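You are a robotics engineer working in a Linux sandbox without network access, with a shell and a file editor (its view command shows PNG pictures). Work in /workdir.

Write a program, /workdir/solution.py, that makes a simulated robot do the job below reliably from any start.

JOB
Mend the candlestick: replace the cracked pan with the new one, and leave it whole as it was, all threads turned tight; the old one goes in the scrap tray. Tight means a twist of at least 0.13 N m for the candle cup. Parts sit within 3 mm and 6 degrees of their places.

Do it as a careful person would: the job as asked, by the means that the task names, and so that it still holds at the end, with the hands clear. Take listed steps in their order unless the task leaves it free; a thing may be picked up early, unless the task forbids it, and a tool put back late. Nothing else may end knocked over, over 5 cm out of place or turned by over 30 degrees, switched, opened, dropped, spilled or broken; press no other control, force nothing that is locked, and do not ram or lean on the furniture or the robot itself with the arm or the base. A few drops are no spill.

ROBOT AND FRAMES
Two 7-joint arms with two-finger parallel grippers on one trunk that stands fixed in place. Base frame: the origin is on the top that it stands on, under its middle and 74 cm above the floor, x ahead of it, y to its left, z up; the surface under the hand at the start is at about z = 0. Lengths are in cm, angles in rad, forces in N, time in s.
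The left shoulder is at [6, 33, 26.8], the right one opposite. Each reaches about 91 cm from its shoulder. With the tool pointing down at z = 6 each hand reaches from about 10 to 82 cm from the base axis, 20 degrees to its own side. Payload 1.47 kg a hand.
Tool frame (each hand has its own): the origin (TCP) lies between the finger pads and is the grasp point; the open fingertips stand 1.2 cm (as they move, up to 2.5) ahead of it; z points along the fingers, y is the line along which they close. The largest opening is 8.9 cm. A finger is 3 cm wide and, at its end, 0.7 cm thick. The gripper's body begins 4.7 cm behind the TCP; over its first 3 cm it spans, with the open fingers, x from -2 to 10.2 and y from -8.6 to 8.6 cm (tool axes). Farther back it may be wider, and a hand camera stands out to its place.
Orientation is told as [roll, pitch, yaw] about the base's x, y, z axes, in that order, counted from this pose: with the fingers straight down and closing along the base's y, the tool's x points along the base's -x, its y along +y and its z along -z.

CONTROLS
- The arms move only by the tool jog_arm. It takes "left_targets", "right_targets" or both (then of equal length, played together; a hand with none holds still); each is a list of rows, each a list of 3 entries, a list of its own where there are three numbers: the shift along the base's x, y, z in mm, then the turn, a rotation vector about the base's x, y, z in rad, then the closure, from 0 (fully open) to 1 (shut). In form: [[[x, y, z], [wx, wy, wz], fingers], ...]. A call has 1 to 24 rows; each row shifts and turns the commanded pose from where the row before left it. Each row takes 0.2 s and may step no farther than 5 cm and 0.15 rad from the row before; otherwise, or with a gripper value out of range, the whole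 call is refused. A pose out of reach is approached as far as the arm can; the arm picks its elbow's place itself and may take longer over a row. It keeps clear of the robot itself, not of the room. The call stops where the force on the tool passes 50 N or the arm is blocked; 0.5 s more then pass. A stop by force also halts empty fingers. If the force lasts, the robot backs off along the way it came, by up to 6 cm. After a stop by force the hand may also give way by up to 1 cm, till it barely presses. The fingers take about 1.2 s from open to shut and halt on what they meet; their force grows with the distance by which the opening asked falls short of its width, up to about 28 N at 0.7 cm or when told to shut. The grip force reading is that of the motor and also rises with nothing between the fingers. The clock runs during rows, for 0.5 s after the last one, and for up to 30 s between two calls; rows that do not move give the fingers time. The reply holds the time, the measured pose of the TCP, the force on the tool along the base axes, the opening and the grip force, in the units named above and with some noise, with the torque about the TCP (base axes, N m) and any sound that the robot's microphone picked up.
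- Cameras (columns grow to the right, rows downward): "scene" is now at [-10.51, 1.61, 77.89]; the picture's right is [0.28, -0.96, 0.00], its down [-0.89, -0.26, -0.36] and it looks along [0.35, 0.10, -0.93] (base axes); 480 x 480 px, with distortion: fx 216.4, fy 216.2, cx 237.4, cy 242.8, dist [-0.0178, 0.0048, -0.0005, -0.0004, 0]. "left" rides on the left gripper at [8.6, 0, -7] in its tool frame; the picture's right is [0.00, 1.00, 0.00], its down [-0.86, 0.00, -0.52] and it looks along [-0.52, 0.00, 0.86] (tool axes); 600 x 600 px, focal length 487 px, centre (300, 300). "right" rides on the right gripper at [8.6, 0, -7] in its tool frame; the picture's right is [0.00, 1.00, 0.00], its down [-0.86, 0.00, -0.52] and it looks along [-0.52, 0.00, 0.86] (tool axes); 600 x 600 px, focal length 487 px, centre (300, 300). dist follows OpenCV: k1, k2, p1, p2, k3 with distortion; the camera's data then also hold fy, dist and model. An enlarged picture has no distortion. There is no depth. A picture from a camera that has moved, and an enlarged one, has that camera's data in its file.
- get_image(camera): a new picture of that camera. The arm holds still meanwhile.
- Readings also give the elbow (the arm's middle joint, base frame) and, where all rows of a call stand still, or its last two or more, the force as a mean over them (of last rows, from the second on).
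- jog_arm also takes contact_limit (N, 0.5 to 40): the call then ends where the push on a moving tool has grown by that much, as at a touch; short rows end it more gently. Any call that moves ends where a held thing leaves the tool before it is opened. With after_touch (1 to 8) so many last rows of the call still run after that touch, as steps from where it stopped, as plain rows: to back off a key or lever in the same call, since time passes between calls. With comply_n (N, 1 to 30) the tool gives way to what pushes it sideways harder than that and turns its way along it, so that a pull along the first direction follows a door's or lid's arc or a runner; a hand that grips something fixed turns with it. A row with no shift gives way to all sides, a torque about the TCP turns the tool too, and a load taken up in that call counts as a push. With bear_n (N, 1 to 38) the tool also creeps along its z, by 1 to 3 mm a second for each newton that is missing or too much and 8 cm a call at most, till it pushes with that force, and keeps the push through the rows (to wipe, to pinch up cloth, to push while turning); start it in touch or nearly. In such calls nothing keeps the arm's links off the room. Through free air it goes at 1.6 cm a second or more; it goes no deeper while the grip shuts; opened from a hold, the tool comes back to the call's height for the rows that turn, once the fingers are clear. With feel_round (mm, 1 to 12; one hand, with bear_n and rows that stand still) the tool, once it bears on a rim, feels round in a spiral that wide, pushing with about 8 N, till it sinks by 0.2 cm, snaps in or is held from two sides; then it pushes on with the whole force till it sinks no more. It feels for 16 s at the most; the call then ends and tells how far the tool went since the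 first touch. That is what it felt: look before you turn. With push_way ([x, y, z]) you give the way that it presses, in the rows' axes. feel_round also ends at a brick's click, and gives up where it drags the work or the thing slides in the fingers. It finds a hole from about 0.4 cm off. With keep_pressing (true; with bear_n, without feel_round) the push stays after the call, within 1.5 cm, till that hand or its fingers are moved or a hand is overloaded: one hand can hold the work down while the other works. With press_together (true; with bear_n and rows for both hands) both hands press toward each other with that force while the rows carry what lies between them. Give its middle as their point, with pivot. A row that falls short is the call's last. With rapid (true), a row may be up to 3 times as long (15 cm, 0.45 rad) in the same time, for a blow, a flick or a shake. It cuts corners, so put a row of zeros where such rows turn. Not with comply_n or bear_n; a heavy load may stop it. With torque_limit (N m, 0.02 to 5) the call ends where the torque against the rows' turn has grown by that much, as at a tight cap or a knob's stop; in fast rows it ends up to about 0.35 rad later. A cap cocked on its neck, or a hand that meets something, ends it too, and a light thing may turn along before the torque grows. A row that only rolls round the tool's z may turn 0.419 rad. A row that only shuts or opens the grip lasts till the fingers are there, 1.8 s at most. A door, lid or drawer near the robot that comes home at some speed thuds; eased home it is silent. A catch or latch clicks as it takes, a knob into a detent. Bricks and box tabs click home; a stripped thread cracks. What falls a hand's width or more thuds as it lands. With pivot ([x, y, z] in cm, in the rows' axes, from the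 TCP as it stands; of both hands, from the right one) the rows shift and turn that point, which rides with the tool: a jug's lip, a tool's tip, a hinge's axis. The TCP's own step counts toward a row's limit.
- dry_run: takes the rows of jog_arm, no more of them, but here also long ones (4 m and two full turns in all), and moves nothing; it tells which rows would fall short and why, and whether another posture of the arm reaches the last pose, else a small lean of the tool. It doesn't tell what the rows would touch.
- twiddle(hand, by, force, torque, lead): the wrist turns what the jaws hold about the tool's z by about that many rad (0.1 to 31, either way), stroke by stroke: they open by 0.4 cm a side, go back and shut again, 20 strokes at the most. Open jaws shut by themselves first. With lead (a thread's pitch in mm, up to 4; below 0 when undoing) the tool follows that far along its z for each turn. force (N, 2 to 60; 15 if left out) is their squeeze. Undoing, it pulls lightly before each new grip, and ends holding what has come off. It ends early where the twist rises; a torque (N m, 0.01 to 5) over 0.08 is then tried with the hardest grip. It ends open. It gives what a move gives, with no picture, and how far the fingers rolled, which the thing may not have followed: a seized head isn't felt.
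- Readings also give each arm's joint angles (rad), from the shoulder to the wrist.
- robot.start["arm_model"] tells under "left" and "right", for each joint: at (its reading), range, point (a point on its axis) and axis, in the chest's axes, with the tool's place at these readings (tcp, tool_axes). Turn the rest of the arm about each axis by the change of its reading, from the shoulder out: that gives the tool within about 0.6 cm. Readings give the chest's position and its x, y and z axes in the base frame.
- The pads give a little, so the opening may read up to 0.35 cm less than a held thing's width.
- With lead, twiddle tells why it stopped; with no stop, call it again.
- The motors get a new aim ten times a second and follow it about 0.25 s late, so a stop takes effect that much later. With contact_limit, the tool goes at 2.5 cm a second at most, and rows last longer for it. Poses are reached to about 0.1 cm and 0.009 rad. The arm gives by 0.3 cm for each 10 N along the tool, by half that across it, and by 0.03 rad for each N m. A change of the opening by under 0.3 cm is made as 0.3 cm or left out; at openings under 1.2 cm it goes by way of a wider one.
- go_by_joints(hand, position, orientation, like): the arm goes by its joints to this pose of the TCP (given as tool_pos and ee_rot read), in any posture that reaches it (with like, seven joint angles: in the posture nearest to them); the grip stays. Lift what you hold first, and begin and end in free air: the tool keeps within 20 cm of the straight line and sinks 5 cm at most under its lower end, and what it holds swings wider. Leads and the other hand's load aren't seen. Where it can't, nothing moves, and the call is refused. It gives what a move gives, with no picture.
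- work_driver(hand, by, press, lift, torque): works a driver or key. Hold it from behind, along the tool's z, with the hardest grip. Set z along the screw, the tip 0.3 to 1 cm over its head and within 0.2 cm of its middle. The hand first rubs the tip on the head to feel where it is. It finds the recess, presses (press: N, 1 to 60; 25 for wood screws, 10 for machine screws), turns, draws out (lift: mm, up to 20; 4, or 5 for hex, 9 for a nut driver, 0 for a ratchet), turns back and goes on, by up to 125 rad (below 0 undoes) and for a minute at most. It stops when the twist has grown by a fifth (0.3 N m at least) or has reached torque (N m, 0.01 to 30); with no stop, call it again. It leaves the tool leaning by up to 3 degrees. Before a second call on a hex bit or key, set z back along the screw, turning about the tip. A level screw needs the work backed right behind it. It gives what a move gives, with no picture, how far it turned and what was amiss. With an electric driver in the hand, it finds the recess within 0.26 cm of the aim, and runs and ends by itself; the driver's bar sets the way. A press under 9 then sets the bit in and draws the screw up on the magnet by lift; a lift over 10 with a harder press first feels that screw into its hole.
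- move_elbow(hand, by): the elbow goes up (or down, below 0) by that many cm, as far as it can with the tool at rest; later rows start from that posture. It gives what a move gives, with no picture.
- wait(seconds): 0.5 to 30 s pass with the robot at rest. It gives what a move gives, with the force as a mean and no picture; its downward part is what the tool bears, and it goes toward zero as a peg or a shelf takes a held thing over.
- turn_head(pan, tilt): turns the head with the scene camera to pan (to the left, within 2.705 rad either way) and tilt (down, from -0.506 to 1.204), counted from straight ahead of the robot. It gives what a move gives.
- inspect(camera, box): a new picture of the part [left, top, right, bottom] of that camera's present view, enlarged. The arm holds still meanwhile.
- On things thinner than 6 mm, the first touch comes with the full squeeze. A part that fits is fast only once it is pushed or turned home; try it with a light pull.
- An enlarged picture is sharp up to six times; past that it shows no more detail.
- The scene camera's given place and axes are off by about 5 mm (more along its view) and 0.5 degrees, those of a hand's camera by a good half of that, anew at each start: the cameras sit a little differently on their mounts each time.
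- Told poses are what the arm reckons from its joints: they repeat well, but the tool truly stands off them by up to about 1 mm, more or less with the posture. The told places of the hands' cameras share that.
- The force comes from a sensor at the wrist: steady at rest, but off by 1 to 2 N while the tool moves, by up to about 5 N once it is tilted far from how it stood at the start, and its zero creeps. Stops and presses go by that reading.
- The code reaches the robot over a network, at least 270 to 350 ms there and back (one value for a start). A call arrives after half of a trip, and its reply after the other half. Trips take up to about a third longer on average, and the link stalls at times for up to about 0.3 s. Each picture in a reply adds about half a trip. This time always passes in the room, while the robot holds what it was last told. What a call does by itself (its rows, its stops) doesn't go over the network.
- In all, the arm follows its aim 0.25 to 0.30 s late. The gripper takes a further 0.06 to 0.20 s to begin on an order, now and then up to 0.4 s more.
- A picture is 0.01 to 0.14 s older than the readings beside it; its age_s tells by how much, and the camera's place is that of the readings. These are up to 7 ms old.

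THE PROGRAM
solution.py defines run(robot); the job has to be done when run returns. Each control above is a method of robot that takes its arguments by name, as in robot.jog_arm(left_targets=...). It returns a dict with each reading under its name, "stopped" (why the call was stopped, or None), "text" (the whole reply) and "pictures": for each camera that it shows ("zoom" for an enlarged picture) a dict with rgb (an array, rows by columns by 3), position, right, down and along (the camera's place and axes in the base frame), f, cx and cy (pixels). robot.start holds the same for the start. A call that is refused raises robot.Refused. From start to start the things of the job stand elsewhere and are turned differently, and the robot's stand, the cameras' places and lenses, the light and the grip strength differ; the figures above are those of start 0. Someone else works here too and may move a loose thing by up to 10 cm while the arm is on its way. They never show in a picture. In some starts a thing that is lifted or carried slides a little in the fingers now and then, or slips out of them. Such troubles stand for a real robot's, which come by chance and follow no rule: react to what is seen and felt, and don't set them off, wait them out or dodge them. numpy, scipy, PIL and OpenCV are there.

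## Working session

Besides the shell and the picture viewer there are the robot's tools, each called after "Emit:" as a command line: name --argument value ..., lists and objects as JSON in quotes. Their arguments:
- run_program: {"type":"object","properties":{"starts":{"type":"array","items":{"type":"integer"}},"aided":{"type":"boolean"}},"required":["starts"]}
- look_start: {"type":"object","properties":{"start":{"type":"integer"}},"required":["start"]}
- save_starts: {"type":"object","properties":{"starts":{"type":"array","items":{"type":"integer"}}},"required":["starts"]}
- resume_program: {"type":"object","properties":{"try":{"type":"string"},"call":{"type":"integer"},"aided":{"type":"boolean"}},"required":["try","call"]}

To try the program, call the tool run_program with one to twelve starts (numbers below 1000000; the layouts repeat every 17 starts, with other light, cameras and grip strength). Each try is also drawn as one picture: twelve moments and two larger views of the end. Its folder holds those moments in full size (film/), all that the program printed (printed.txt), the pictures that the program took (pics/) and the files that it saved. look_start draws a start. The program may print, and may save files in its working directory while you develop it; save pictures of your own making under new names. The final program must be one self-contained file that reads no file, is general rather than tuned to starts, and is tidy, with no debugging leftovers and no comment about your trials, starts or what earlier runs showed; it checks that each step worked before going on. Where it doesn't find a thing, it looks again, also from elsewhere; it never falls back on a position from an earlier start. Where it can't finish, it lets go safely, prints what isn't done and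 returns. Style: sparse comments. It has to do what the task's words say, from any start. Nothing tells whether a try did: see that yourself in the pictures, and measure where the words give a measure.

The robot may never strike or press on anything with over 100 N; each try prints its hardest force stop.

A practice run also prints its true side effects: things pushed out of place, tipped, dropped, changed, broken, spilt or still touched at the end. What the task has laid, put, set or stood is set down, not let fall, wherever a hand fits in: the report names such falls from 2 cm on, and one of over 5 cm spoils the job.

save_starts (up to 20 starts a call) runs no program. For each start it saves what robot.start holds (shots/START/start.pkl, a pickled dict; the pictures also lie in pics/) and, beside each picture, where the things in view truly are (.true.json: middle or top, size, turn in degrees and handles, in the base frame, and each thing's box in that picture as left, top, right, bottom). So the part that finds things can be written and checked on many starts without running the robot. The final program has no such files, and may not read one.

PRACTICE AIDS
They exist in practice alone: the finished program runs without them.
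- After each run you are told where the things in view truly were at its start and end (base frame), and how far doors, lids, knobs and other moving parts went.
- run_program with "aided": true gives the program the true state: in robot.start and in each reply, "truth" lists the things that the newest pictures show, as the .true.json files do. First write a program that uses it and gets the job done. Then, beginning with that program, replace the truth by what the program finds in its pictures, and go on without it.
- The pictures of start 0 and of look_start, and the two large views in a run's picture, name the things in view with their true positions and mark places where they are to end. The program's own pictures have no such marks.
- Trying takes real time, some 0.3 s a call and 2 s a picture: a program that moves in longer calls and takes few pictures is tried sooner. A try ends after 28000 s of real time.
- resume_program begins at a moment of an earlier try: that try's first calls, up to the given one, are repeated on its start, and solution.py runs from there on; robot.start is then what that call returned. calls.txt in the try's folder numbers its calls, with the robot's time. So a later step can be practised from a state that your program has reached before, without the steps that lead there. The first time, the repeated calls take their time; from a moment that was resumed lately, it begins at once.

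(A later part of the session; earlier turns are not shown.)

```bash
cd /workdir; D=$(ls -d runs/*/ | tail -1); cut -c1-200 ${D}printed.txt | head -28
```

```text
open t 54.2 p [26.09, 0.71, 17.26] r [0.002, 0.0, 0.501] F [0.0, 0.4, -0.3] M [-0.05, 0.0, 0.0] w 4.48 g 0.1  []
shut t 55.8 p [26.1, 0.69, 17.26] r [0.0, 0.0, 0.501] F [0.2, -0.4, 0.1] M [-0.04, -0.02, 0.0] w 2.88 g 27.7  []
turn t 57.4 p [26.09, 0.69, 17.26] r [0.0, 0.0, 0.402] F [-0.1, 0.0, 0.3] M [0.0, -0.01, 0.03] w 2.88 g 27.8  []
   T [('candlestick stem', [26.1, 0.7, 7.6], -90.0, 0), ('candle cup', [26.1, 0.7, 15.3], -82.0, 0)]
turn t 59.5 p [26.09, 0.7, 17.26] r [0.0, 0.0, 0.3] F [-0.2, -0.2, 0.4] M [0.08, -0.03, 0.03] w 2.88 g 27.6  []
   T [('candlestick stem', [26.1, 0.7, 7.6], -90.0, 0), ('candle cup', [26.1, 0.7, 15.3], -88.0, 0)]
turn t 61.5 p [26.09, 0.7, 17.26] r [0.0, 0.0, 0.199] F [0.2, -0.2, 0.4] M [0.04, -0.02, 0.06] w 2.88 g 28.2  []
   T [('candlestick stem', [26.1, 0.7, 7.6], -90.0, 0), ('candle cup', [26.1, 0.7, 15.3], -93.0, 0)]
turn t 63.5 p [26.09, 0.7, 17.26] r [0.0, 0.0, 0.101] F [0.1, -0.1, 0.0] M [0.05, 0.0, 0.12] w 2.88 g 27.9  []
   T [('candlestick stem', [26.1, 0.7, 7.6], -90.0, 0), ('candle cup', [26.1, 0.7, 15.3], -99.0, 0)]
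turn t 65.5 p [26.09, 0.7, 17.26] r [0.0, 0.0, 0.006] F [0.1, -0.1, 0.1] M [0.04, 0.01, 0.24] w 2.88 g 27.6  []
   T [('candlestick stem', [26.1, 0.7, 7.6], -90.0, 0), ('candle cup', [26.1, 0.7, 15.3], -105.0, 0)]
turn t 67.5 p [26.05, 0.72, 17.23] r [0.0, 0.002, -0.092] F [-2.6, -0.6, 1.2] M [-0.03, 0.02, 0.14] w 2.88 g 27.9  []
   T [('candlestick stem', [26.1, 0.7, 7.6], -93.0, 0), ('candle cup', [26.1, 0.7, 15.3], -110.0, 0)]
turn t 69.5 p [26.15, 0.76, 17.25] r [0.001, 0.002, -0.194] F [-0.9, 0.0, 0.4] M [0.03, -0.03, 0.18] w 2.88 g 27.3  []
   T [('candlestick stem', [26.2, 0.7, 7.6], -97.0, 0), ('candle cup', [26.2, 0.7, 15.3], -116.0, 0)]
turn t 71.6 p [26.14, 0.72, 17.24] r [0.0, 0.002, -0.293] F [-0.7, -1.3, 0.3] M [-0.08, -0.03, 0.17] w 2.92 g 28.3  []
   T [('candlestick stem', [26.1, 0.7, 7.6], -101.0, 0), ('candle cup', [26.1, 0.7, 15.3], -120.0, 0)]
turn t 73.6 p [26.09, 0.73, 17.23] r [0.002, -0.002, -0.394] F [-2.8, -0.6, 1.2] M [-0.03, -0.02, 0.2] w 2.92 g 27.6  []
   T [('candlestick stem', [26.1, 0.7, 7.6], -106.0, 0), ('candle cup', [26.1, 0.7, 15.3], -125.0, 0)]
turn t 75.6 p [26.16, 0.72, 17.23] r [0.0, -0.002, -0.495] F [0.4, -0.5, 0.3] M [-0.01, -0.02, 0.15] w 2.92 g 27.9  []
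   T [('candlestick stem', [26.1, 0.7, 7.6], -109.0, 0), ('candle cup', [26.1, 0.7, 15.3], -128.0, 0)]
turn t 77.6 p [26.14, 0.71, 17.22] r [0.0, -0.002, -0.593] F [-0.3, 0.2, 0.1] M [-0.03, 0.0, 0.26] w 2.96 g 27.7  []
   T [('candlestick stem', [26.1, 0.7, 7.6], -111.0, 0), ('candle cup', [26.1, 0.7, 15.3], -131.0, 0)]
turn t 79.6 p [26.11, 0.72, 17.22] r [0.0, -0.002, -0.691] F [0.4, -0.7, 0.3] M [0.06, -0.03, 0.27] w 3.0 g 27.7  []
   T [('candlestick stem', [26.1, 0.7, 7.6], -112.0, 0), ('candle cup', [26.1, 0.7, 15.3], -132.0, 0)]
undo t 81.8 p [26.08, 0.7, 17.16] r [0.0, 0.0, 0.1] F [-1.7, -2.6, -0.1] M [0.07, -0.02, -0.06] w 2.88 g 28.2  []
   T [('candlestick stem', [25.9, 0.7, 7.6], -87.0, 0), ('candle cup', [25.9, 0.7, 15.3], -106.0, 0)]
```

```bash
cd /workdir; cat > dev/aided1.py <<'E'
import numpy as np, cv2, pickle
from scipy.spatial.transform import Rotation as Rot
DOWN = np.array([[-1., 0, 0], [0, 1, 0], [0, 0, -1]])
Z3 = [0, 0, 0]
def rot(rpy): return Rot.from_euler('xyz', rpy).as_matrix() @ DOWN
SH = {'left': np.array([6., 33]), 'right': np.array([6., -33])}
class Lost(Exception): pass
class W:
    def __init__(s, robot): s.r, s.last, s.log, s.T = robot, robot.start, [], {}; s.note(robot.start)
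    def note(s, o):
        for t in o.get('truth', []):
            if 'centre' in t:
                old = s.T.get(t['name'])
                s.T[t['name']] = t
    def c(s, n): return np.array(s.T[n]['centre'])
    def pic(s, cam, tag, box=None):
        o = s.r.inspect(camera=cam, box=box) if box else s.r.get_image(camera=cam)
        s.note(o); p = dict(list(o['pictures'].values())[0])
        p['rgb'] = cv2.imencode('.png', p['rgb'])[1]
        p.update(tag=tag, cam=cam, T=dict(s.T), last={k: v for k, v in s.last.items() if k not in ('pictures', 'truth', 'arm_model')})
        s.log.append(p)
class Arm:
    def __init__(s, w, side): s.w, s.side, s.grip, s.yaw = w, side, 0.0, 0.0
    def g(s, k): return s.w.last[s.side + '_' + k]
    @property
    def p(s): return np.array(s.g('tool_pos'))
    def jog(s, rows, **k):
        for i in range(0, len(rows), 24):
            o = s.w.last = s.w.r.jog_arm(**{s.side + '_targets': rows[i:i + 24]}, **k)
            ex = [l for l in o['text'].split('\n') if not any(l.startswith(k) for k in ('left_', 'right_', 'chest', 'head', 'time_s', 'left joints', 'right joints', 'stopped in'))]
            if ex: print('   !', o['time_s'], ex)
            if o['stopped']: break
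        y = s.g('ee_rot')[2]
        s.yaw = y + 2 * np.pi * np.round((s.yaw + sum(r[1][2] for r in rows[:i + 24]) * (0.5 if o['stopped'] else 1) - y) / (2 * np.pi))
        return o
    def go(s, p, yaw=None, step=4.0, turn=0.14, **k):
        d = np.array(p, float) - s.p
        r = s.g('ee_rot'); dy = 0 if yaw is None else yaw - s.yaw
        tilt = Rot.from_matrix(rot([0, 0, r[2]]) @ rot(r).T).as_rotvec()
        n = int(max(1, np.ceil(np.linalg.norm(d) / step), np.ceil(abs(dy) / turn)))
        rows = [[(d * 10 / n).tolist(), [0, 0, dy / n], s.grip] for _ in range(n)]
        rows[0][1] = (np.array(rows[0][1]) + tilt).tolist()
        return s.jog(rows, **k)
    def fine(s, p, yaw=None): s.go(p, yaw); return s.go(p, yaw)
    def width(s, w): s.grip = 1 - w / 8.88; return s.jog([[Z3, Z3, s.grip]])
    def roll(s, a, dz=0, step=0.4, still=0, **k):
        n = int(np.ceil(abs(a) / step))
        return s.jog([[[0, 0, dz * 10 / n], [0, 0, a / n], s.grip]] * n + [[Z3, Z3, s.grip]] * still, **k)
    def mid(s, p):
        d = np.array(p[:2]) - SH[s.side]
        return np.arctan2(d[1], d[0]) + (np.pi if s.side == 'left' else -np.pi)

def run(robot):
    w = W(robot)
    try: job(w)
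    except Lost as e:
        print('LOST', e); robot.wait(seconds=3); w.pic('scene', 'lost', [150, 170, 350, 370]); print({k: (t['centre'], t['tilt']) for k, t in w.T.items()})
    finally: pickle.dump(w.log, open('log.pkl', 'wb'))

def job(w):
    L, R = Arm(w, 'left'), Arm(w, 'right')
    sc = w.last['pictures']['scene']; q = np.array([28., 0, 1]) - sc['position']
    u, v = sc['cx'] + sc['f'] * (q @ sc['right']) / (q @ sc['along']), sc['cy'] + sc['f'] * (q @ sc['down']) / (q @ sc['along'])
    w.pic('scene', 'start', [int(u - 105), int(v - 105), int(u + 105), int(v + 105)])
    T0 = {k: w.c(k) for k in w.T}
    def moved(tag):
        for k in T0:
            if np.linalg.norm(w.c(k) - T0[k]) > 0.7 and k not in handled:
                print('MOVED', tag, w.last['time_s'], k, T0[k], '->', w.c(k), w.T[k]['yaw'], w.T[k]['tilt']); T0[k] = w.c(k)
    handled = set()
    def park(A): A.go([A.p[0], A.p[1], max(A.p[2], 32)]); A.go([36, 36 if A is L else -36, 36], 0.9 if A is L else -0.9)
    def inhand(A, n, tag):
        w.pic(A.side, tag + ':' + n); moved(tag)
        print(tag, n, w.last['time_s'], 'off', np.round(w.c(n) - A.p, 1), 'tilt', w.T[n]['tilt'], 'w', A.g('gripper_width'), 'g', A.g('grip_force'), 'Fz', A.g('force')[2], 'q', np.round(A.g('joint angles'), 1))
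        if A.g('gripper_width') < 1: raise Lost(n)
    def pick(A, n, dz, opening, hover, yaw):
        for i in range(4):
            c = w.c(n); A.grip = 1 - opening / 8.88
            A.go([c[0], c[1], max(A.p[2], hover)], yaw); A.go([c[0], c[1], hover], yaw); w.pic(A.side, 'hover:' + n); moved('hover')
            if np.linalg.norm(w.c(n) - c) < 0.3: break
        c = w.c(n); A.fine(c + [0, 0, dz], yaw); w.pic(A.side, 'down:' + n); moved('down')
        A.width(0); handled.add(n); inhand(A, n, 'grip')
    def place(A, n, where, z, travel, opening, yaw=None):
        A.go(A.p + [0, 0, 3], step=1); A.go([*A.p[:2], travel]); inhand(A, n, 'lift')
        A.go([*where()[:2], travel], yaw); inhand(A, n, 'carried')
        off = w.c(n) - A.p
        A.fine(np.array([*where()[:2], z + 3]) - off); inhand(A, n, 'over')
        off = w.c(n) - A.p
        A.fine(np.array([*where()[:2], z + 3]) - off)
        A.go(A.p - [0, 0, 3.6], step=0.3, contact_limit=3); inhand(A, n, 'set')
        if opening: A.width(opening); A.go(A.p + [0, 0, 7]); w.pic(A.side, 'left:' + n); print('   rests', w.c(n), w.T[n]['tilt'])
    def local(x, y):
        b = w.T['candlestick project board']; a = np.radians(b['yaw'])
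        return np.array(b['centre'][:2]) + x * np.array([np.cos(a), np.sin(a)]) + y * np.array([-np.sin(a), np.cos(a)])
    stem = lambda: w.c('candlestick stem')
    def calib(A, z):
        for k in (-1.9, 1.3, -0.3):
            c = stem(); A.go([c[0], c[1], z], A.mid(c) + k * (1 if A is L else -1)); w.pic(A.side, 'calib'); moved('calib')
    park(R); A = L
    calib(A, 32)
    pick(A, 'red candle', 2.5, 5, 31, A.mid(stem()) - 1.0)
    place(A, 'red candle', lambda: local(-20, 6), 6.8, 28, 4.5, A.mid(local(-20, 6)) - 1.6)
    A.go([*A.p[:2], 24]); m = A.mid(stem())
    pick(A, 'candle cup', 1.9, 5, 22, m - 1.6)
    p0 = A.p
    for s in range(10):
        A.roll(3.2, 0.064)
        print('  undo', s, A.p, A.g('force'), A.g('moment'), np.round(A.g('joint angles'), 1)) if s % 3 == 0 else 0
        if s < 9: A.width(4.4); A.roll(-3.2); A.width(0)
    A.go(A.p + [0, 0, 2], step=0.3, contact_limit=4)
    cands = [local(x, y) for x in range(-22, 23, 4) for y in (-7, -3, 1, 5, 8)]
    obst = [(stem(), 7), (w.c('new pan'), 6), (w.c('scrap tray'), 9), (local(-20, 6), 6), (local(-10, -6), 0), (SH['left'], 20), (np.zeros(2), 14)]
    spot = max(cands, key=lambda p: min(np.linalg.norm(p - o[:2]) - r for o, r in obst))
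    def away(p, A):
        ys = A.mid(p) + np.linspace(-2.3, 2.3, 47)
        def cl(y):
            x, yy = -np.array([np.cos(y), np.sin(y)]), np.array([-np.sin(y), np.cos(y)])
            pts = [p[:2] + 9 * x, p[:2] + 7 * yy, p[:2] - 7 * yy]
            return min(min(np.linalg.norm(q - o) - r for q in pts for o, r in ((stem()[:2], 3), (local(-20, 6), 1), (np.zeros(2), 8))), 7) - 0.2 * abs(y - A.yaw)
        return max(ys, key=cl)
    place(A, 'candle cup', lambda: spot, 3.1, 21, 4.6, away(spot, A))
    A.go([*A.p[:2], 22])
    pick(A, 'cracked pan', 1.65, 7.6, 21, A.mid(stem()) - 1.3)
    def trayyaw():
        y = np.radians(w.T['scrap tray']['yaw']) - np.pi / 2; m = A.mid(w.c('scrap tray')) - 0.5
        return y + np.pi * np.round((m - y) / np.pi)
    place(A, 'cracked pan', lambda: w.c('scrap tray'), 2.0, 19, 7, trayyaw())
    A.go([*A.p[:2], 22])
    if np.linalg.norm(w.c('new pan')[:2] - SH['left']) < 24:
        park(L); A = R; calib(A, 24)
    pick(A, 'new pan', 1.65, 7.8, 9, away(w.c('new pan'), A))
    place(A, 'new pan', stem, 13.4, 19, 7, A.mid(stem()) + (-1 if A is L else 1))
    if A is R: park(R); A = L
    A.go([*A.p[:2], 22]); m = A.mid(stem())
    pick(A, 'candle cup', 1.9, 5, 10, away(w.c('candle cup'), A))
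    place(A, 'candle cup', stem, 15.8, 22, 0, m + 1.6)
    for s in range(12):
        o = A.roll(-3.2, -0.064, step=0.14, torque_limit=0.08)
        if s % 3 == 0 or o['stopped']: print('  do', s, A.p, A.g('force'), A.g('moment'))
        if o['stopped']: break
        A.width(4.4); A.go(A.p, m + 1.6); A.width(0)
    for i in range(10):
        A.roll(-0.05, still=3); print('  tight', A.g('moment'), A.g('gripper_width'))
        if A.g('moment')[2] > 0.2: break
    A.width(4.6); A.go(A.p + [0, 0, 7]); w.pic(A.side, 'left:cup')
    pick(A, 'red candle', 2.5, 5, 17, A.mid(local(-20, 6)) - 1.6)
    place(A, 'red candle', stem, 21, 28, 4.5, A.mid(stem()) - 1.0)
    park(A); w.pic('scene', 'end', [int(u - 105), int(v - 105), int(u + 105), int(v + 105)]); moved('end')
E
cp dev/aided1.py solution.py
```

```text
(no output)
```

Emit:
run_program --starts '[0,4]' --aided true

```text
start 0: the program ran to its end; ended at 429 s after 241 calls; force stops 0; side effects: none; picture: runs/011_start0/film.png
truly, at the start (base frame, cm): candlestick stem middle [20.4, 3.6, 7.6], turned -83.0 degrees; new pan middle [24.7, 31.3, 1.6], turned -53.0 degrees; red candle middle [20.4, 3.6, 21.0], turned -83.0 degrees; candle cup middle [20.4, 3.6, 15.3], turned -83.0 degrees; cracked pan middle [20.4, 3.6, 13.4], turned -83.0 degrees; scrap tray top [22.4, -12.4, 1.3], turned -91.0 degrees; candlestick leaflet middle [52.5, 0.5, 13.3], turned -88.0 degrees; scrap tray middle [22.4, -12.4, 2.2], turned -91.0 degrees; candlestick project board middle [26.6, 5.5, 1.5], turned -91.0 degrees
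truly, at the end (base frame, cm): candlestick stem middle [20.4, 3.7, 7.6], turned -102.0 degrees; new pan middle [20.4, 3.8, 13.4], turned -56.0 degrees; red candle middle [20.4, 3.7, 21.0], turned -84.0 degrees; candle cup middle [20.4, 3.7, 15.3], turned 59.0 degrees; cracked pan middle [22.3, -12.5, 2.0], turned -125.0 degrees; scrap tray top [22.4, -12.4, 1.3], turned -91.0 degrees; scrap tray middle [22.4, -12.4, 2.2], turned -91.0 degrees
 -0.1 -1.7] tilt 0 w 5.77 g 27.1 Fz -0.1 q [ 1.4  0.3 -0.2  2.2  0.1  0.7 -2. ]
set cracked pan 177.0 off [ 0.  -0.1 -1.7] tilt 0 w 5.77 g 26.9 Fz 0.1 q [ 1.4  0.4 -0.2  2.2  0.1  0.6 -2. ]
   rests [ 22.4 -12.5   2. ] 0
grip new pan 214.4 off [ 0.1 -0.1 -1.6] tilt 0 w 5.7 g 27.4 Fz 0.2 q [ 1.   1.   0.4  1.2 -0.4  1.  -0.4]
lift new pan 218.2 off [ 0.1 -0.1 -1.6] tilt 0 w 5.62 g 27.5 Fz 0.0 q [ 1.1  0.8  0.4  1.  -0.3  1.4 -0.5]
carried new pan 221.3 off [ 0.  -0.  -1.6] tilt 0 w 5.62 g 27.0 Fz -0.1 q [ 0.7 -0.2  0.5  2.4  0.1  1.  -1.1]
over new pan 224.0 off [ 0.1 -0.  -1.7] tilt 1 w 5.62 g 27.5 Fz -0.2 q [ 0.7 -0.2  0.5  2.4  0.1  0.9 -1.1]
set new pan 229.8 off [ 0.1 -0.  -1.6] tilt 0 w 5.62 g 27.3 Fz 0.1 q [ 0.7 -0.2  0.5  2.4  0.1  0.8 -1.1]
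   rests [20.4  3.6 13.4] 0
grip candle cup 249.1 off [ 0.1  0.  -1.9] tilt 0 w 2.85 g 28.0 Fz 0.1 q [ 1.2  0.  -0.6  2.6  0.   0.5 -1.4]
lift candle cup 252.8 off [ 0.1  0.  -1.9] tilt 0 w 2.85 g 27.8 Fz -0.9 q [ 1.2 -0.4 -0.5  2.4 -0.2  1.1 -1.2]
carried candle cup 257.9 off [-0.1 -0.1 -1.9] tilt 0 w 2.85 g 27.9 Fz -1.2 q [ 0.9 -0.5  0.2  2.5  0.1  1.1  1.5]
over candle cup 260.4 off [-0.1 -0.1 -1.9] tilt 0 w 2.85 g 27.8 Fz -0.8 q [ 0.9 -0.5  0.2  2.5  0.1  1.1  1.5]
set candle cup 266.3 off [-0.1 -0.1 -1.8] tilt 0 w 2.85 g 28.0 Fz 0.4 q [ 0.9 -0.4  0.2  2.6  0.1  1.   1.5]
  do 0 [20.47  3.89 17.6 ] [-0.4, 4.5, 0.9] [0.13, 0.06, 0.03]
  do 3 [20.65  3.65 17.66] [3.2, -2.3, -0.4] [-0.17, -0.06, 0.02]
  do 6 [20.42  3.73 17.62] [-3.5, -1.2, -0.1] [-0.07, 0.08, 0.0]
  do 7 [20.4   3.75 17.64] [-0.8, 0.4, 0.0] [-0.03, 0.08, -0.09]
  tight [-0.01, 0.05, 0.05] 3.0
  tight [0.02, 0.02, 0.07] 3.0
  tight [0.0, 0.07, 0.12] 3.0
  tight [-0.01, 0.06, 0.16] 3.0
  tight [-0.02, 0.05, 0.18] 3.0
  tight [0.02, 0.05, 0.17] 3.0
  tight [-0.03, 0.03, 0.13] 3.0
  tight [-0.06, 0.09, 0.15] 3.0
  tight [-0.04, 0.03, 0.1] 2.96
  tight [-0.05, 0.06, 0.1] 2.96
grip red candle 405.3 off [ 0.1 -0.1 -2.5] tilt 1 w 1.92 g 27.9 Fz 0.0 q [ 0.9 -0.5 -0.7  2.9 -0.5  0.7 -1.3]
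lift red candle 408.8 off [ 0.  -0.1 -2.4] tilt 1 w 1.92 g 28.5 Fz -0.6 q [ 0.9 -0.8 -0.4  2.5 -0.3  1.4 -1.3]
carried red candle 411.7 off [ 0.1 -0.  -2.4] tilt 1 w 1.92 g 27.9 Fz -0.7 q [ 1.2 -0.5 -0.   2.4 -0.   1.3 -1. ]
over red candle 414.2 off [-0.  -0.  -2.4] tilt 1 w 1.92 g 28.1 Fz -0.3 q [ 1.2 -0.5 -0.   2.4 -0.   1.2 -1. ]
set red candle 420.1 off [-0.  -0.1 -2.4] tilt 1 w 1.92 g 28.0 Fz 0.7 q [ 1.2 -0.5 -0.   2.5 -0.   1.2 -1. ]
   rests [20.4  3.7 21. ] 0

start 4: the program ran to its end; ended at 447 s after 234 calls; force stops 0; side effects: none; picture: runs/011_start4/film.png
truly, at the start (base frame, cm): candlestick stem middle [37.6, 1.2, 7.6], turned -128.0 degrees; new pan middle [21.3, 11.2, 1.6], turned 78.0 degrees; red candle middle [37.6, 1.2, 21.0], turned -128.0 degrees; candle cup middle [37.6, 1.2, 15.3], turned -128.0 degrees; cracked pan middle [37.6, 1.2, 13.4], turned -128.0 degrees; scrap tray top [27.9, -16.1, 1.3], turned -89.0 degrees; candlestick leaflet middle [57.9, -2.3, 13.3], turned -90.0 degrees; scrap tray middle [27.9, -16.1, 2.2], turned -89.0 degrees; mirror leaflet middle [62.9, 3.0, 81.3], turned -90.0 degrees; candlestick project board middle [31.7, 2.0, 1.5], turned -89.0 degrees
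truly, at the end (base frame, cm): candlestick stem middle [37.6, 1.3, 7.6], turned -128.0 degrees; new pan middle [37.7, 1.3, 13.4], turned 155.0 degrees; red candle middle [37.6, 1.3, 21.0], turned -128.0 degrees; candle cup middle [37.6, 1.3, 15.3], turned 59.0 degrees; cracked pan middle [27.9, -16.1, 2.0], turned 174.0 degrees; scrap tray top [28.0, -16.1, 1.3], turned -89.0 degrees; scrap tray middle [28.0, -16.1, 2.2], turned -89.0 degrees

carried cracked pan 178.1 off [-0.2 -0.  -1.7] tilt 1 w 5.71 g 27.6 Fz -1.0 q [ 0.9  0.3  0.3  1.8 -0.1  1.1 -1.9]
over cracked pan 181.5 off [-0.2 -0.  -1.7] tilt 0 w 5.71 g 27.2 Fz -0.7 q [ 0.9  0.5  0.3  2.  -0.2  0.8 -1.9]
set cracked pan 187.8 off [-0.1 -0.1 -1.6] tilt 0 w 5.71 g 27.8 Fz 0.2 q [ 0.9  0.5  0.2  2.  -0.2  0.7 -1.8]
   rests [ 27.9 -16.1   2. ] 0
grip new pan 203.9 off [ 0.   0.  -1.6] tilt 1 w 5.68 g 27.4 Fz 0.2 q [ 0.8 -0.2  0.2  3.   0.1  0.4 -2.3]
lift new pan 208.0 off [ 0.1 -0.  -1.6] tilt 0 w 5.68 g 27.1 Fz -0.4 q [ 0.8 -0.7  0.1  2.7  0.1  1.1 -2.3]
carried new pan 211.6 off [ 0.  -0.1 -1.6] tilt 1 w 5.68 g 27.9 Fz -0.9 q [ 0.5 -0.   0.3  2.2  0.   1.  -1. ]
over new pan 214.6 off [-0.1 -0.1 -1.6] tilt 0 w 5.68 g 27.3 Fz 0.0 q [ 0.5 -0.   0.3  2.2  0.   0.9 -1. ]
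set new pan 220.7 off [-0.1 -0.1 -1.6] tilt 0 w 5.68 g 27.5 Fz 0.6 q [ 0.5  0.   0.3  2.2 -0.   0.9 -1. ]
   rests [37.6  1.2 13.4] 0
grip candle cup 234.9 off [ 0.  -0.  -1.9] tilt 0 w 2.89 g 28.3 Fz 1.0 q [ 0.6  0.1  0.4  2.6 -0.   0.5 -1.3]
lift candle cup 239.0 off [ 0.   0.  -1.9] tilt 0 w 2.89 g 27.2 Fz -0.3 q [ 0.7 -0.3  0.4  2.4  0.1  1.1 -1.4]
carried candle cup 245.1 off [-0.1 -0.1 -1.9] tilt 0 w 2.89 g 28.0 Fz -0.9 q [ 0.2 -0.1  0.5  2.1  0.   1.1  1.6]
over candle cup 247.9 off [-0.1 -0.1 -2. ] tilt 0 w 2.89 g 28.1 Fz -0.6 q [ 0.2 -0.1  0.6  2.2  0.   1.   1.6]
set candle cup 253.8 off [-0.1 -0.1 -1.9] tilt 0 w 2.89 g 27.1 Fz -0.3 q [ 0.2 -0.   0.6  2.2  0.   1.   1.6]
  do 0 [37.66  1.27 18.4 ] [-1.4, -1.3, 0.8] [-0.08, -0.03, 0.0]
  do 3 [37.64  1.28 18.34] [-3.0, 0.3, -0.2] [-0.04, -0.09, 0.01]
  do 6 [37.67  1.31 18.34] [0.8, -0.3, 0.2] [-0.12, -0.05, -0.01]
  do 9 [37.71  1.29 18.4 ] [-0.4, 0.4, 0.2] [-0.01, -0.02, -0.07]
  tight [-0.01, -0.03, 0.07] 2.89
  tight [-0.05, -0.01, 0.08] 2.86
  tight [-0.02, 0.01, 0.09] 2.86
  tight [-0.01, -0.07, 0.16] 2.86
  tight [0.0, -0.04, 0.23] 2.86
grip red candle 422.5 off [-0.  -0.  -2.5] tilt 1 w 1.9 g 28.2 Fz 0.2 q [ 0.5 -0.2 -0.2  2.7 -0.1  0.6 -1.6]
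lift red candle 426.4 off [ 0.  -0.1 -2.4] tilt 1 w 1.9 g 27.8 Fz -0.1 q [ 0.5 -0.5 -0.1  2.4 -0.1  1.3 -1.5]
carried red candle 429.1 off [-0.1  0.  -2.5] tilt 1 w 1.9 g 28.4 Fz -0.2 q [ 0.6 -0.1  0.2  2.   0.   1.2 -1. ]
over red candle 432.0 off [-0.1 -0.  -2.4] tilt 1 w 1.9 g 28.0 Fz -0.1 q [ 0.6 -0.1  0.2  2.   0.   1.2 -1. ]
set red candle 438.4 off [-0.   0.  -2.5] tilt 1 w 1.9 g 27.1 Fz 0.5 q [ 0.6 -0.1  0.2  2.1  0.   1.1 -1. ]
   rests [37.6  1.3 21. ] 0
```

```bash
cd /workdir; ls runs runs/*start0
```

```text
runs:
002_start1
003_start3
004_start3
005_start3
006_start3
007_start3
008_start3
009_start3
010_start3
011_start0
011_start4

runs/011_start0:
calls.txt
film
film.png
log.pkl
pics
printed.txt
solution.py
```

```bash
cd /workdir; python3 - <<'E'
s=open('dev/aided1.py').read()
s=s.replace("class Lost(Exception): pass","""class Lost(Exception): pass
import builtins
LOG = open('log.txt', 'w')
def print(*a):
    builtins.print(*a, file=LOG, flush=True)
    if str(a[0]).strip() in ('LOST', 'MOVED', '!', 'SLID'): builtins.print(*a)""")
s=s.replace("        if A.g('gripper_width') < 1: raise Lost(n)","""        off = w.c(n) - A.p
        if tag != 'grip' and (abs(off[2] - A.off[2]) > 0.25 or np.hypot(*off[:2]) > 0.35 or w.T[n]['tilt'] > 2): print('SLID', tag, n, w.last['time_s'], np.round(off, 1), w.T[n]['tilt'])
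        A.off = off
        if A.g('gripper_width') < 1: raise Lost(n)""")
s=s.replace("print({k: (t['centre'], t['tilt']) for k, t in w.T.items()})","print('LOST', w.T[str(e)])")
open('dev/aided1.py','w').write(s)
E
cp dev/aided1.py solution.py
```

```text
(no output)
```

Emit:
run_program --starts '[1,2,5,6,7,8,9,10,11,12,13,14]' --aided true

```text
start 1: the program ran to its end; ended at 142 s after 84 calls; force stops 0; side effects: none; picture: runs/012_start1/film.png
truly, at the start (base frame, cm): candlestick stem middle [36.2, -4.1, 7.6], turned -112.0 degrees; new pan middle [31.3, 9.4, 1.6], turned 134.0 degrees; red candle middle [36.2, -4.1, 21.0], turned -112.0 degrees; candle cup middle [36.2, -4.1, 15.3], turned -112.0 degrees; cracked pan middle [36.2, -4.1, 13.4], turned -112.0 degrees; scrap tray top [19.3, -12.6, 1.3], turned 179.0 degrees; candlestick project board middle [31.7, -9.8, 1.5], turned -94.0 degrees; candlestick leaflet middle [60.3, -15.9, 13.3], turned -88.0 degrees; scrap tray middle [19.3, -12.6, 2.2], turned 179.0 degrees
truly, at the end (base frame, cm): candlestick stem middle [36.3, -3.7, 7.6], turned -108.0 degrees; new pan middle [31.3, 9.4, 1.6], turned 134.0 degrees; red candle middle [39.1, 9.8, 6.8], turned -131.0 degrees; candle cup middle [42.5, -8.5, 2.3], turned 17.0 degrees; cracked pan middle [36.2, -3.8, 13.4], turned -108.0 degrees; scrap tray top [19.3, -12.6, 1.3], turned 179.0 degrees; candlestick project board middle [31.7, -9.8, 1.5], turned -94.0 degrees; scrap tray middle [19.3, -12.6, 2.2], turned 179.0 degrees; candlestick leaflet middle [60.3, -15.9, 13.3], turned -88.0 degrees
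   ! 136.7 ['heard: thud']
SLID lift candle cup 136.7 [  6.2  -4.4 -18.7] 90
LOST candle cup
LOST {'name': 'candle cup', 'centre': [42.5, -8.5, 2.3], 'size': [3.0, 2.9, 4.4], 'yaw': 17.0, 'tilt': 90, 'foot_top_z': [0.5, 4.2]}

start 2: the program ran to its end; ended at 491 s after 250 calls; force stops 0; side effects: none; picture: runs/012_start2/film.png
truly, at the start (base frame, cm): candlestick stem middle [23.9, -2.6, 7.6], turned -127.0 degrees; new pan middle [29.7, 16.8, 1.6], turned -167.0 degrees; red candle middle [23.9, -2.6, 21.0], turned -127.0 degrees; candle cup middle [23.9, -2.6, 15.3], turned -127.0 degrees; cracked pan middle [23.9, -2.6, 13.4], turned -127.0 degrees; scrap tray top [25.3, -23.5, 1.3], turned -92.0 degrees; scrap tray middle [25.3, -23.5, 2.2], turned -92.0 degrees
truly, at the end (base frame, cm): candlestick stem middle [23.8, -2.6, 7.6], turned -127.0 degrees; new pan middle [23.8, -2.6, 13.4], turned -121.0 degrees; red candle middle [23.8, -2.7, 20.2], turned -133.0 degrees; candle cup middle [19.0, -15.4, 2.3], turned -58.0 degrees; cracked pan middle [25.4, -23.4, 2.0], turned -171.0 degrees; scrap tray top [25.2, -23.5, 1.3], turned -91.0 degrees; scrap tray middle [25.2, -23.5, 2.2], turned -91.0 degrees
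   ! 266.3 ['heard: thud']

start 5: the program ran to its end; ended at 404 s after 228 calls; force stops 0; side effects: none; picture: runs/012_start5/film.png
truly, at the start (base frame, cm): candlestick stem middle [35.2, 8.9, 7.6], turned -104.0 degrees; new pan middle [23.3, 9.2, 1.6], turned 153.0 degrees; red candle middle [35.2, 8.9, 21.0], turned -104.0 degrees; candle cup middle [35.2, 8.9, 15.3], turned -104.0 degrees; cracked pan middle [35.2, 8.9, 13.4], turned -104.0 degrees; scrap tray top [27.8, -11.3, 1.3], turned -91.0 degrees; mirror leaflet middle [62.9, 3.0, 81.3], turned -90.0 degrees; candlestick project board middle [32.1, 6.7, 1.5], turned -91.0 degrees; candlestick leaflet middle [58.4, 0.5, 13.3], turned -89.0 degrees
truly, at the end (base frame, cm): candlestick stem middle [35.2, 8.9, 7.6], turned -104.0 degrees; new pan middle [35.2, 8.9, 13.4], turned -124.0 degrees; red candle middle [35.1, 8.9, 21.0], turned -103.0 degrees; candle cup middle [35.2, 8.9, 15.3], turned -23.0 degrees; cracked pan middle [27.9, -11.3, 2.0], turned -170.0 degrees; scrap tray top [27.8, -11.3, 1.3], turned -91.0 degrees; scrap tray middle [27.8, -11.3, 2.2], turned -91.0 degrees

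start 6: the program ran to its end; ended at 450 s after 241 calls; force stops 0; side effects: none; picture: runs/012_start6/film.png
truly, at the start (base frame, cm): candlestick stem middle [30.6, 6.5, 7.6], turned -105.0 degrees; new pan middle [24.1, 28.5, 1.6], turned 147.0 degrees; red candle middle [30.6, 6.5, 21.0], turned -105.0 degrees; candle cup middle [30.6, 6.5, 15.3], turned -105.0 degrees; cracked pan middle [30.6, 6.5, 13.4], turned -105.0 degrees; scrap tray top [23.5, -7.2, 1.3], turned -100.0 degrees; candlestick project board middle [30.5, 9.9, 1.5], turned -100.0 degrees
truly, at the end (base frame, cm): candlestick stem middle [30.5, 6.5, 7.6], turned -106.0 degrees; new pan middle [30.5, 6.4, 13.4], turned -172.0 degrees; red candle middle [30.5, 6.5, 21.0], turned -106.0 degrees; candle cup middle [30.5, 6.5, 15.3], turned -23.0 degrees; cracked pan middle [23.5, -7.2, 2.0], turned 6.0 degrees; scrap tray top [23.5, -7.2, 1.3], turned -100.0 degrees; candlestick project board middle [30.5, 9.8, 1.5], turned -100.0 degrees

start 7: the program ran to its end; ended at 414 s after 229 calls; force stops 0; side effects: none; picture: runs/012_start7/film.png
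truly, at the start (base frame, cm): candlestick stem middle [29.1, 3.5, 7.6], turned -94.0 degrees; new pan middle [15.8, 5.8, 1.6], turned 81.0 degrees; red candle middle [29.1, 3.5, 21.0], turned -94.0 degrees; candle cup middle [29.1, 3.5, 15.3], turned -94.0 degrees; cracked pan middle [29.1, 3.5, 13.4], turned -94.0 degrees; scrap tray top [22.0, -11.0, 1.3], turned -94.0 degrees; candlestick leaflet middle [55.9, 3.5, 13.3], turned -87.0 degrees; candlestick project board middle [27.3, 6.7, 1.5], turned -94.0 degrees
truly, at the end (base frame, cm): candlestick stem middle [29.1, 3.5, 7.6], turned -107.0 degrees; new pan middle [29.1, 3.5, 13.4], turned -79.0 degrees; red candle middle [29.1, 3.5, 21.0], turned -90.0 degrees; candle cup middle [29.1, 3.5, 15.3], turned 138.0 degrees; cracked pan middle [22.1, -11.1, 2.0], turned -151.0 degrees; scrap tray top [22.0, -11.0, 1.3], turned -94.0 degrees; scrap tray middle [22.0, -11.0, 2.2], turned -94.0 degrees

start 8: the program ran to its end; ended at 404 s after 225 calls; force stops 0; side effects: none; picture: runs/012_start8/film.png
truly, at the start (base frame, cm): candlestick stem middle [25.1, -8.6, 7.6], turned -94.0 degrees; new pan middle [25.9, 18.9, 1.6], turned -17.0 degrees; red candle middle [25.1, -8.6, 21.0], turned -94.0 degrees; candle cup middle [25.1, -8.6, 15.3], turned -94.0 degrees; cracked pan middle [25.1, -8.6, 13.4], turned -94.0 degrees; scrap tray top [21.7, -22.0, 1.3], turned -93.0 degrees; scrap tray middle [21.7, -22.0, 2.2], turned -93.0 degrees; candlestick leaflet middle [56.7, -1.8, 13.3], turned -89.0 degrees
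truly, at the end (base frame, cm): candlestick stem middle [25.2, -8.5, 7.6], turned -96.0 degrees; new pan middle [25.1, -8.6, 13.4], turned 26.0 degrees; red candle middle [25.2, -8.5, 21.0], turned -94.0 degrees; candle cup middle [25.2, -8.5, 15.3], turned 34.0 degrees; cracked pan middle [21.8, -22.0, 2.0], turned -138.0 degrees; scrap tray top [21.7, -22.0, 1.3], turned -93.0 degrees; scrap tray middle [21.7, -22.0, 2.2], turned -93.0 degrees
SLID lift candle cup 139.2 [ 0.   0.  -2.2] 0

start 9: the program ran to its end; ended at 456 s after 241 calls; force stops 0; side effects: none; picture: runs/012_start9/film.png
truly, at the start (base frame, cm): candlestick stem middle [24.3, 2.3, 7.6], turned -81.0 degrees; new pan middle [20.3, 19.0, 1.6], turned 36.0 degrees; red candle middle [24.3, 2.3, 21.0], turned -81.0 degrees; candle cup middle [24.3, 2.3, 15.3], turned -81.0 degrees; cracked pan middle [24.3, 2.3, 13.4], turned -81.0 degrees; scrap tray top [21.3, -20.1, 1.3], turned -92.0 degrees; candlestick leaflet middle [52.2, -2.8, 13.3], turned -91.0 degrees; candlestick project board middle [26.0, -2.3, 1.5], turned -92.0 degrees
truly, at the end (base frame, cm): candlestick stem middle [24.3, 2.3, 7.6], turned -82.0 degrees; new pan middle [24.4, 2.3, 13.4], turned 106.0 degrees; red candle middle [24.3, 2.3, 21.0], turned -83.0 degrees; candle cup middle [24.3, 2.3, 15.3], turned -165.0 degrees; cracked pan middle [21.3, -20.3, 2.0], turned -135.0 degrees; scrap tray top [21.3, -20.2, 1.3], turned -92.0 degrees; scrap tray middle [21.3, -20.2, 2.2], turned -92.0 degrees
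SLID lift red candle 30.1 [ 0.  -0.  -3.9] 2

start 10: the program ran to its end; ended at 401 s after 234 calls; force stops 0; side effects: none; picture: runs/012_start10/film.png
truly, at the start (base frame, cm): candlestick stem middle [33.8, 6.1, 7.6], turned -47.0 degrees; new pan middle [18.7, 1.6, 1.5], turned -37.0 degrees; red candle middle [33.8, 6.1, 21.0], turned -47.0 degrees; candle cup middle [33.8, 6.1, 15.3], turned -47.0 degrees; cracked pan middle [33.8, 6.1, 13.4], turned -47.0 degrees; scrap tray top [27.1, -15.5, 1.3], turned -93.0 degrees; scrap tray middle [27.1, -15.5, 2.2], turned -93.0 degrees; candlestick leaflet middle [58.7, 13.2, 13.3], turned -87.0 degrees
truly, at the end (base frame, cm): candlestick stem middle [33.8, 6.2, 7.6], turned -48.0 degrees; new pan middle [33.8, 6.2, 13.4], turned -103.0 degrees; red candle middle [33.7, 6.2, 21.0], turned -47.0 degrees; candle cup middle [33.8, 6.2, 15.3], turned 146.0 degrees; cracked pan middle [27.1, -15.5, 2.0], turned -111.0 degrees; scrap tray top [27.1, -15.5, 1.3], turned -93.0 degrees; scrap tray middle [27.1, -15.5, 2.2], turned -93.0 degrees; candlestick leaflet middle [58.7, 13.2, 13.3], turned -87.0 degrees
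SLID lift new pan 195.1 [-0.   0.1 -1.7] 25
SLID carried new pan 198.3 [ 0.1  0.  -1.7] 25
SLID over new pan 200.9 [ 0.1  0.1 -1.7] 25
SLID set new pan 205.4 [ 0.1  0.1 -1.7] 25

start 11: the program ran to its end; ended at 398 s after 231 calls; force stops 0; side effects: none; picture: runs/012_start11/film.png
truly, at the start (base frame, cm): candlestick stem middle [26.7, 1.9, 7.6], turned -116.0 degrees; new pan middle [31.3, 14.1, 1.6], turned 124.0 degrees; red candle middle [26.7, 1.9, 21.0], turned -116.0 degrees; candle cup middle [26.7, 1.9, 15.3], turned -116.0 degrees; cracked pan middle [26.7, 1.9, 13.4], turned -116.0 degrees; scrap tray top [24.8, -19.3, 1.3], turned -96.0 degrees; candlestick project board middle [30.8, -1.8, 1.5], turned -96.0 degrees; scrap tray middle [24.8, -19.3, 2.2], turned -96.0 degrees; candlestick leaflet middle [59.6, -7.5, 13.3], turned -88.0 degrees
truly, at the end (base frame, cm): candlestick stem middle [26.7, 1.8, 7.6], turned -119.0 degrees; new pan middle [26.7, 1.8, 13.4], turned 165.0 degrees; red candle middle [26.7, 1.8, 21.0], turned -116.0 degrees; candle cup middle [26.7, 1.8, 15.3], turned 12.0 degrees; cracked pan middle [24.8, -19.4, 2.0], turned -171.0 degrees; scrap tray top [24.8, -19.3, 1.3], turned -96.0 degrees; scrap tray middle [24.8, -19.3, 2.2], turned -96.0 degrees
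SLID lift candle cup 132.9 [-0.1  0.  -2.2] 0

start 12: the program ran to its end; ended at 433 s after 233 calls; force stops 0; side effects: none; picture: runs/012_start12/film.png
truly, at the start (base frame, cm): candlestick stem middle [24.6, -3.7, 7.6], turned -112.0 degrees; new pan middle [30.5, 20.2, 1.6], turned -150.0 degrees; red candle middle [24.6, -3.7, 21.0], turned -112.0 degrees; candle cup middle [24.6, -3.7, 15.3], turned -112.0 degrees; cracked pan middle [24.6, -3.7, 13.4], turned -112.0 degrees; scrap tray top [24.7, -20.9, 1.3], turned -97.0 degrees; scrap tray middle [24.7, -20.9, 2.2], turned -97.0 degrees; candlestick project board middle [30.8, -3.5, 1.5], turned -97.0 degrees; candlestick leaflet middle [60.0, -0.8, 13.3], turned -86.0 degrees
truly, at the end (base frame, cm): candlestick stem middle [24.6, -3.8, 7.6], turned -112.0 degrees; new pan middle [24.7, -3.9, 13.4], turned -110.0 degrees; red candle middle [24.6, -3.8, 21.0], turned -111.0 degrees; candle cup middle [24.6, -3.8, 15.3], turned -140.0 degrees; cracked pan middle [24.7, -21.0, 2.0], turned -161.0 degrees; scrap tray top [24.7, -21.0, 1.3], turned -97.0 degrees; scrap tray middle [24.7, -21.0, 2.2], turned -97.0 degrees

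start 13: the program ran to its end; ended at 233 s after 156 calls; force stops 0; side effects: none; picture: runs/012_start13/film.png
truly, at the start (base frame, cm): candlestick stem middle [37.2, 5.3, 7.6], turned -100.0 degrees; new pan middle [18.2, 2.9, 1.5], turned 102.0 degrees; red candle middle [37.2, 5.3, 21.0], turned -100.0 degrees; candle cup middle [37.2, 5.3, 15.3], turned -100.0 degrees; cracked pan middle [37.2, 5.3, 13.4], turned -100.0 degrees; scrap tray top [26.1, -11.9, 1.3], turned -151.0 degrees; candlestick project board middle [31.3, -4.3, 1.5], turned -92.0 degrees; candlestick leaflet middle [58.8, -8.0, 13.3], turned -84.0 degrees
truly, at the end (base frame, cm): candlestick stem middle [37.2, 5.3, 7.6], turned -100.0 degrees; new pan middle [37.2, 5.3, 13.4], turned 37.0 degrees; red candle middle [38.1, 15.5, 6.8], turned -122.0 degrees; candle cup middle [38.5, -26.5, 3.1], turned -65.0 degrees; cracked pan middle [26.2, -11.9, 2.0], turned -45.0 degrees; scrap tray top [26.1, -11.9, 1.3], turned -151.0 degrees; scrap tray middle [26.1, -11.9, 2.2], turned -151.0 degrees; candlestick leaflet middle [58.8, -8.0, 13.3], turned -84.0 degrees; candlestick project board middle [31.3, -4.3, 1.5], turned -92.0 degrees
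SLID lift candle cup 134.9 [ 0.   0.  -2.1] 0
SLID lift new pan 198.7 [-0.1 -0.  -1.7] 24
SLID carried new pan 202.7 [ 0.   0.1 -1.7] 24
SLID over new pan 205.2 [ 0.   0.1 -1.7] 25
SLID set new pan 210.0 [ 0.1  0.1 -1.7] 20
SLID lift candle cup 228.5 [ -0.1   0.1 -18.8] 0
LOST candle cup
LOST {'name': 'candle cup', 'centre': [38.5, -26.5, 3.1], 'size': [3.0, 2.9, 4.4], 'yaw': -65.0, 'tilt': 0, 'foot_top_z': [0.9, 5.3]}

start 14: the program ran to its end; ended at 443 s after 238 calls; force stops 0; side effects: none; picture: runs/012_start14/film.png
truly, at the start (base frame, cm): candlestick stem middle [32.9, 4.3, 7.6], turned -67.0 degrees; new pan middle [24.2, 23.7, 1.6], turned -31.0 degrees; red candle middle [32.9, 4.3, 21.0], turned -67.0 degrees; candle cup middle [32.9, 4.3, 15.3], turned -67.0 degrees; cracked pan middle [32.9, 4.3, 13.4], turned -67.0 degrees; scrap tray top [25.4, -17.0, 1.3], turned -97.0 degrees; scrap tray middle [25.4, -17.0, 2.2], turned -97.0 degrees; candlestick project board middle [31.7, 0.3, 1.5], turned -97.0 degrees; candlestick leaflet middle [62.0, 2.4, 13.3], turned -90.0 degrees
truly, at the end (base frame, cm): candlestick stem middle [32.8, 4.3, 7.6], turned -69.0 degrees; new pan middle [32.8, 4.3, 13.4], turned 5.0 degrees; red candle middle [32.8, 4.2, 21.0], turned -68.0 degrees; candle cup middle [32.8, 4.3, 15.3], turned 117.0 degrees; cracked pan middle [25.4, -17.1, 2.0], turned -133.0 degrees; scrap tray top [25.4, -17.0, 1.3], turned -97.0 degrees; scrap tray middle [25.4, -17.0, 2.2], turned -97.0 degrees
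```

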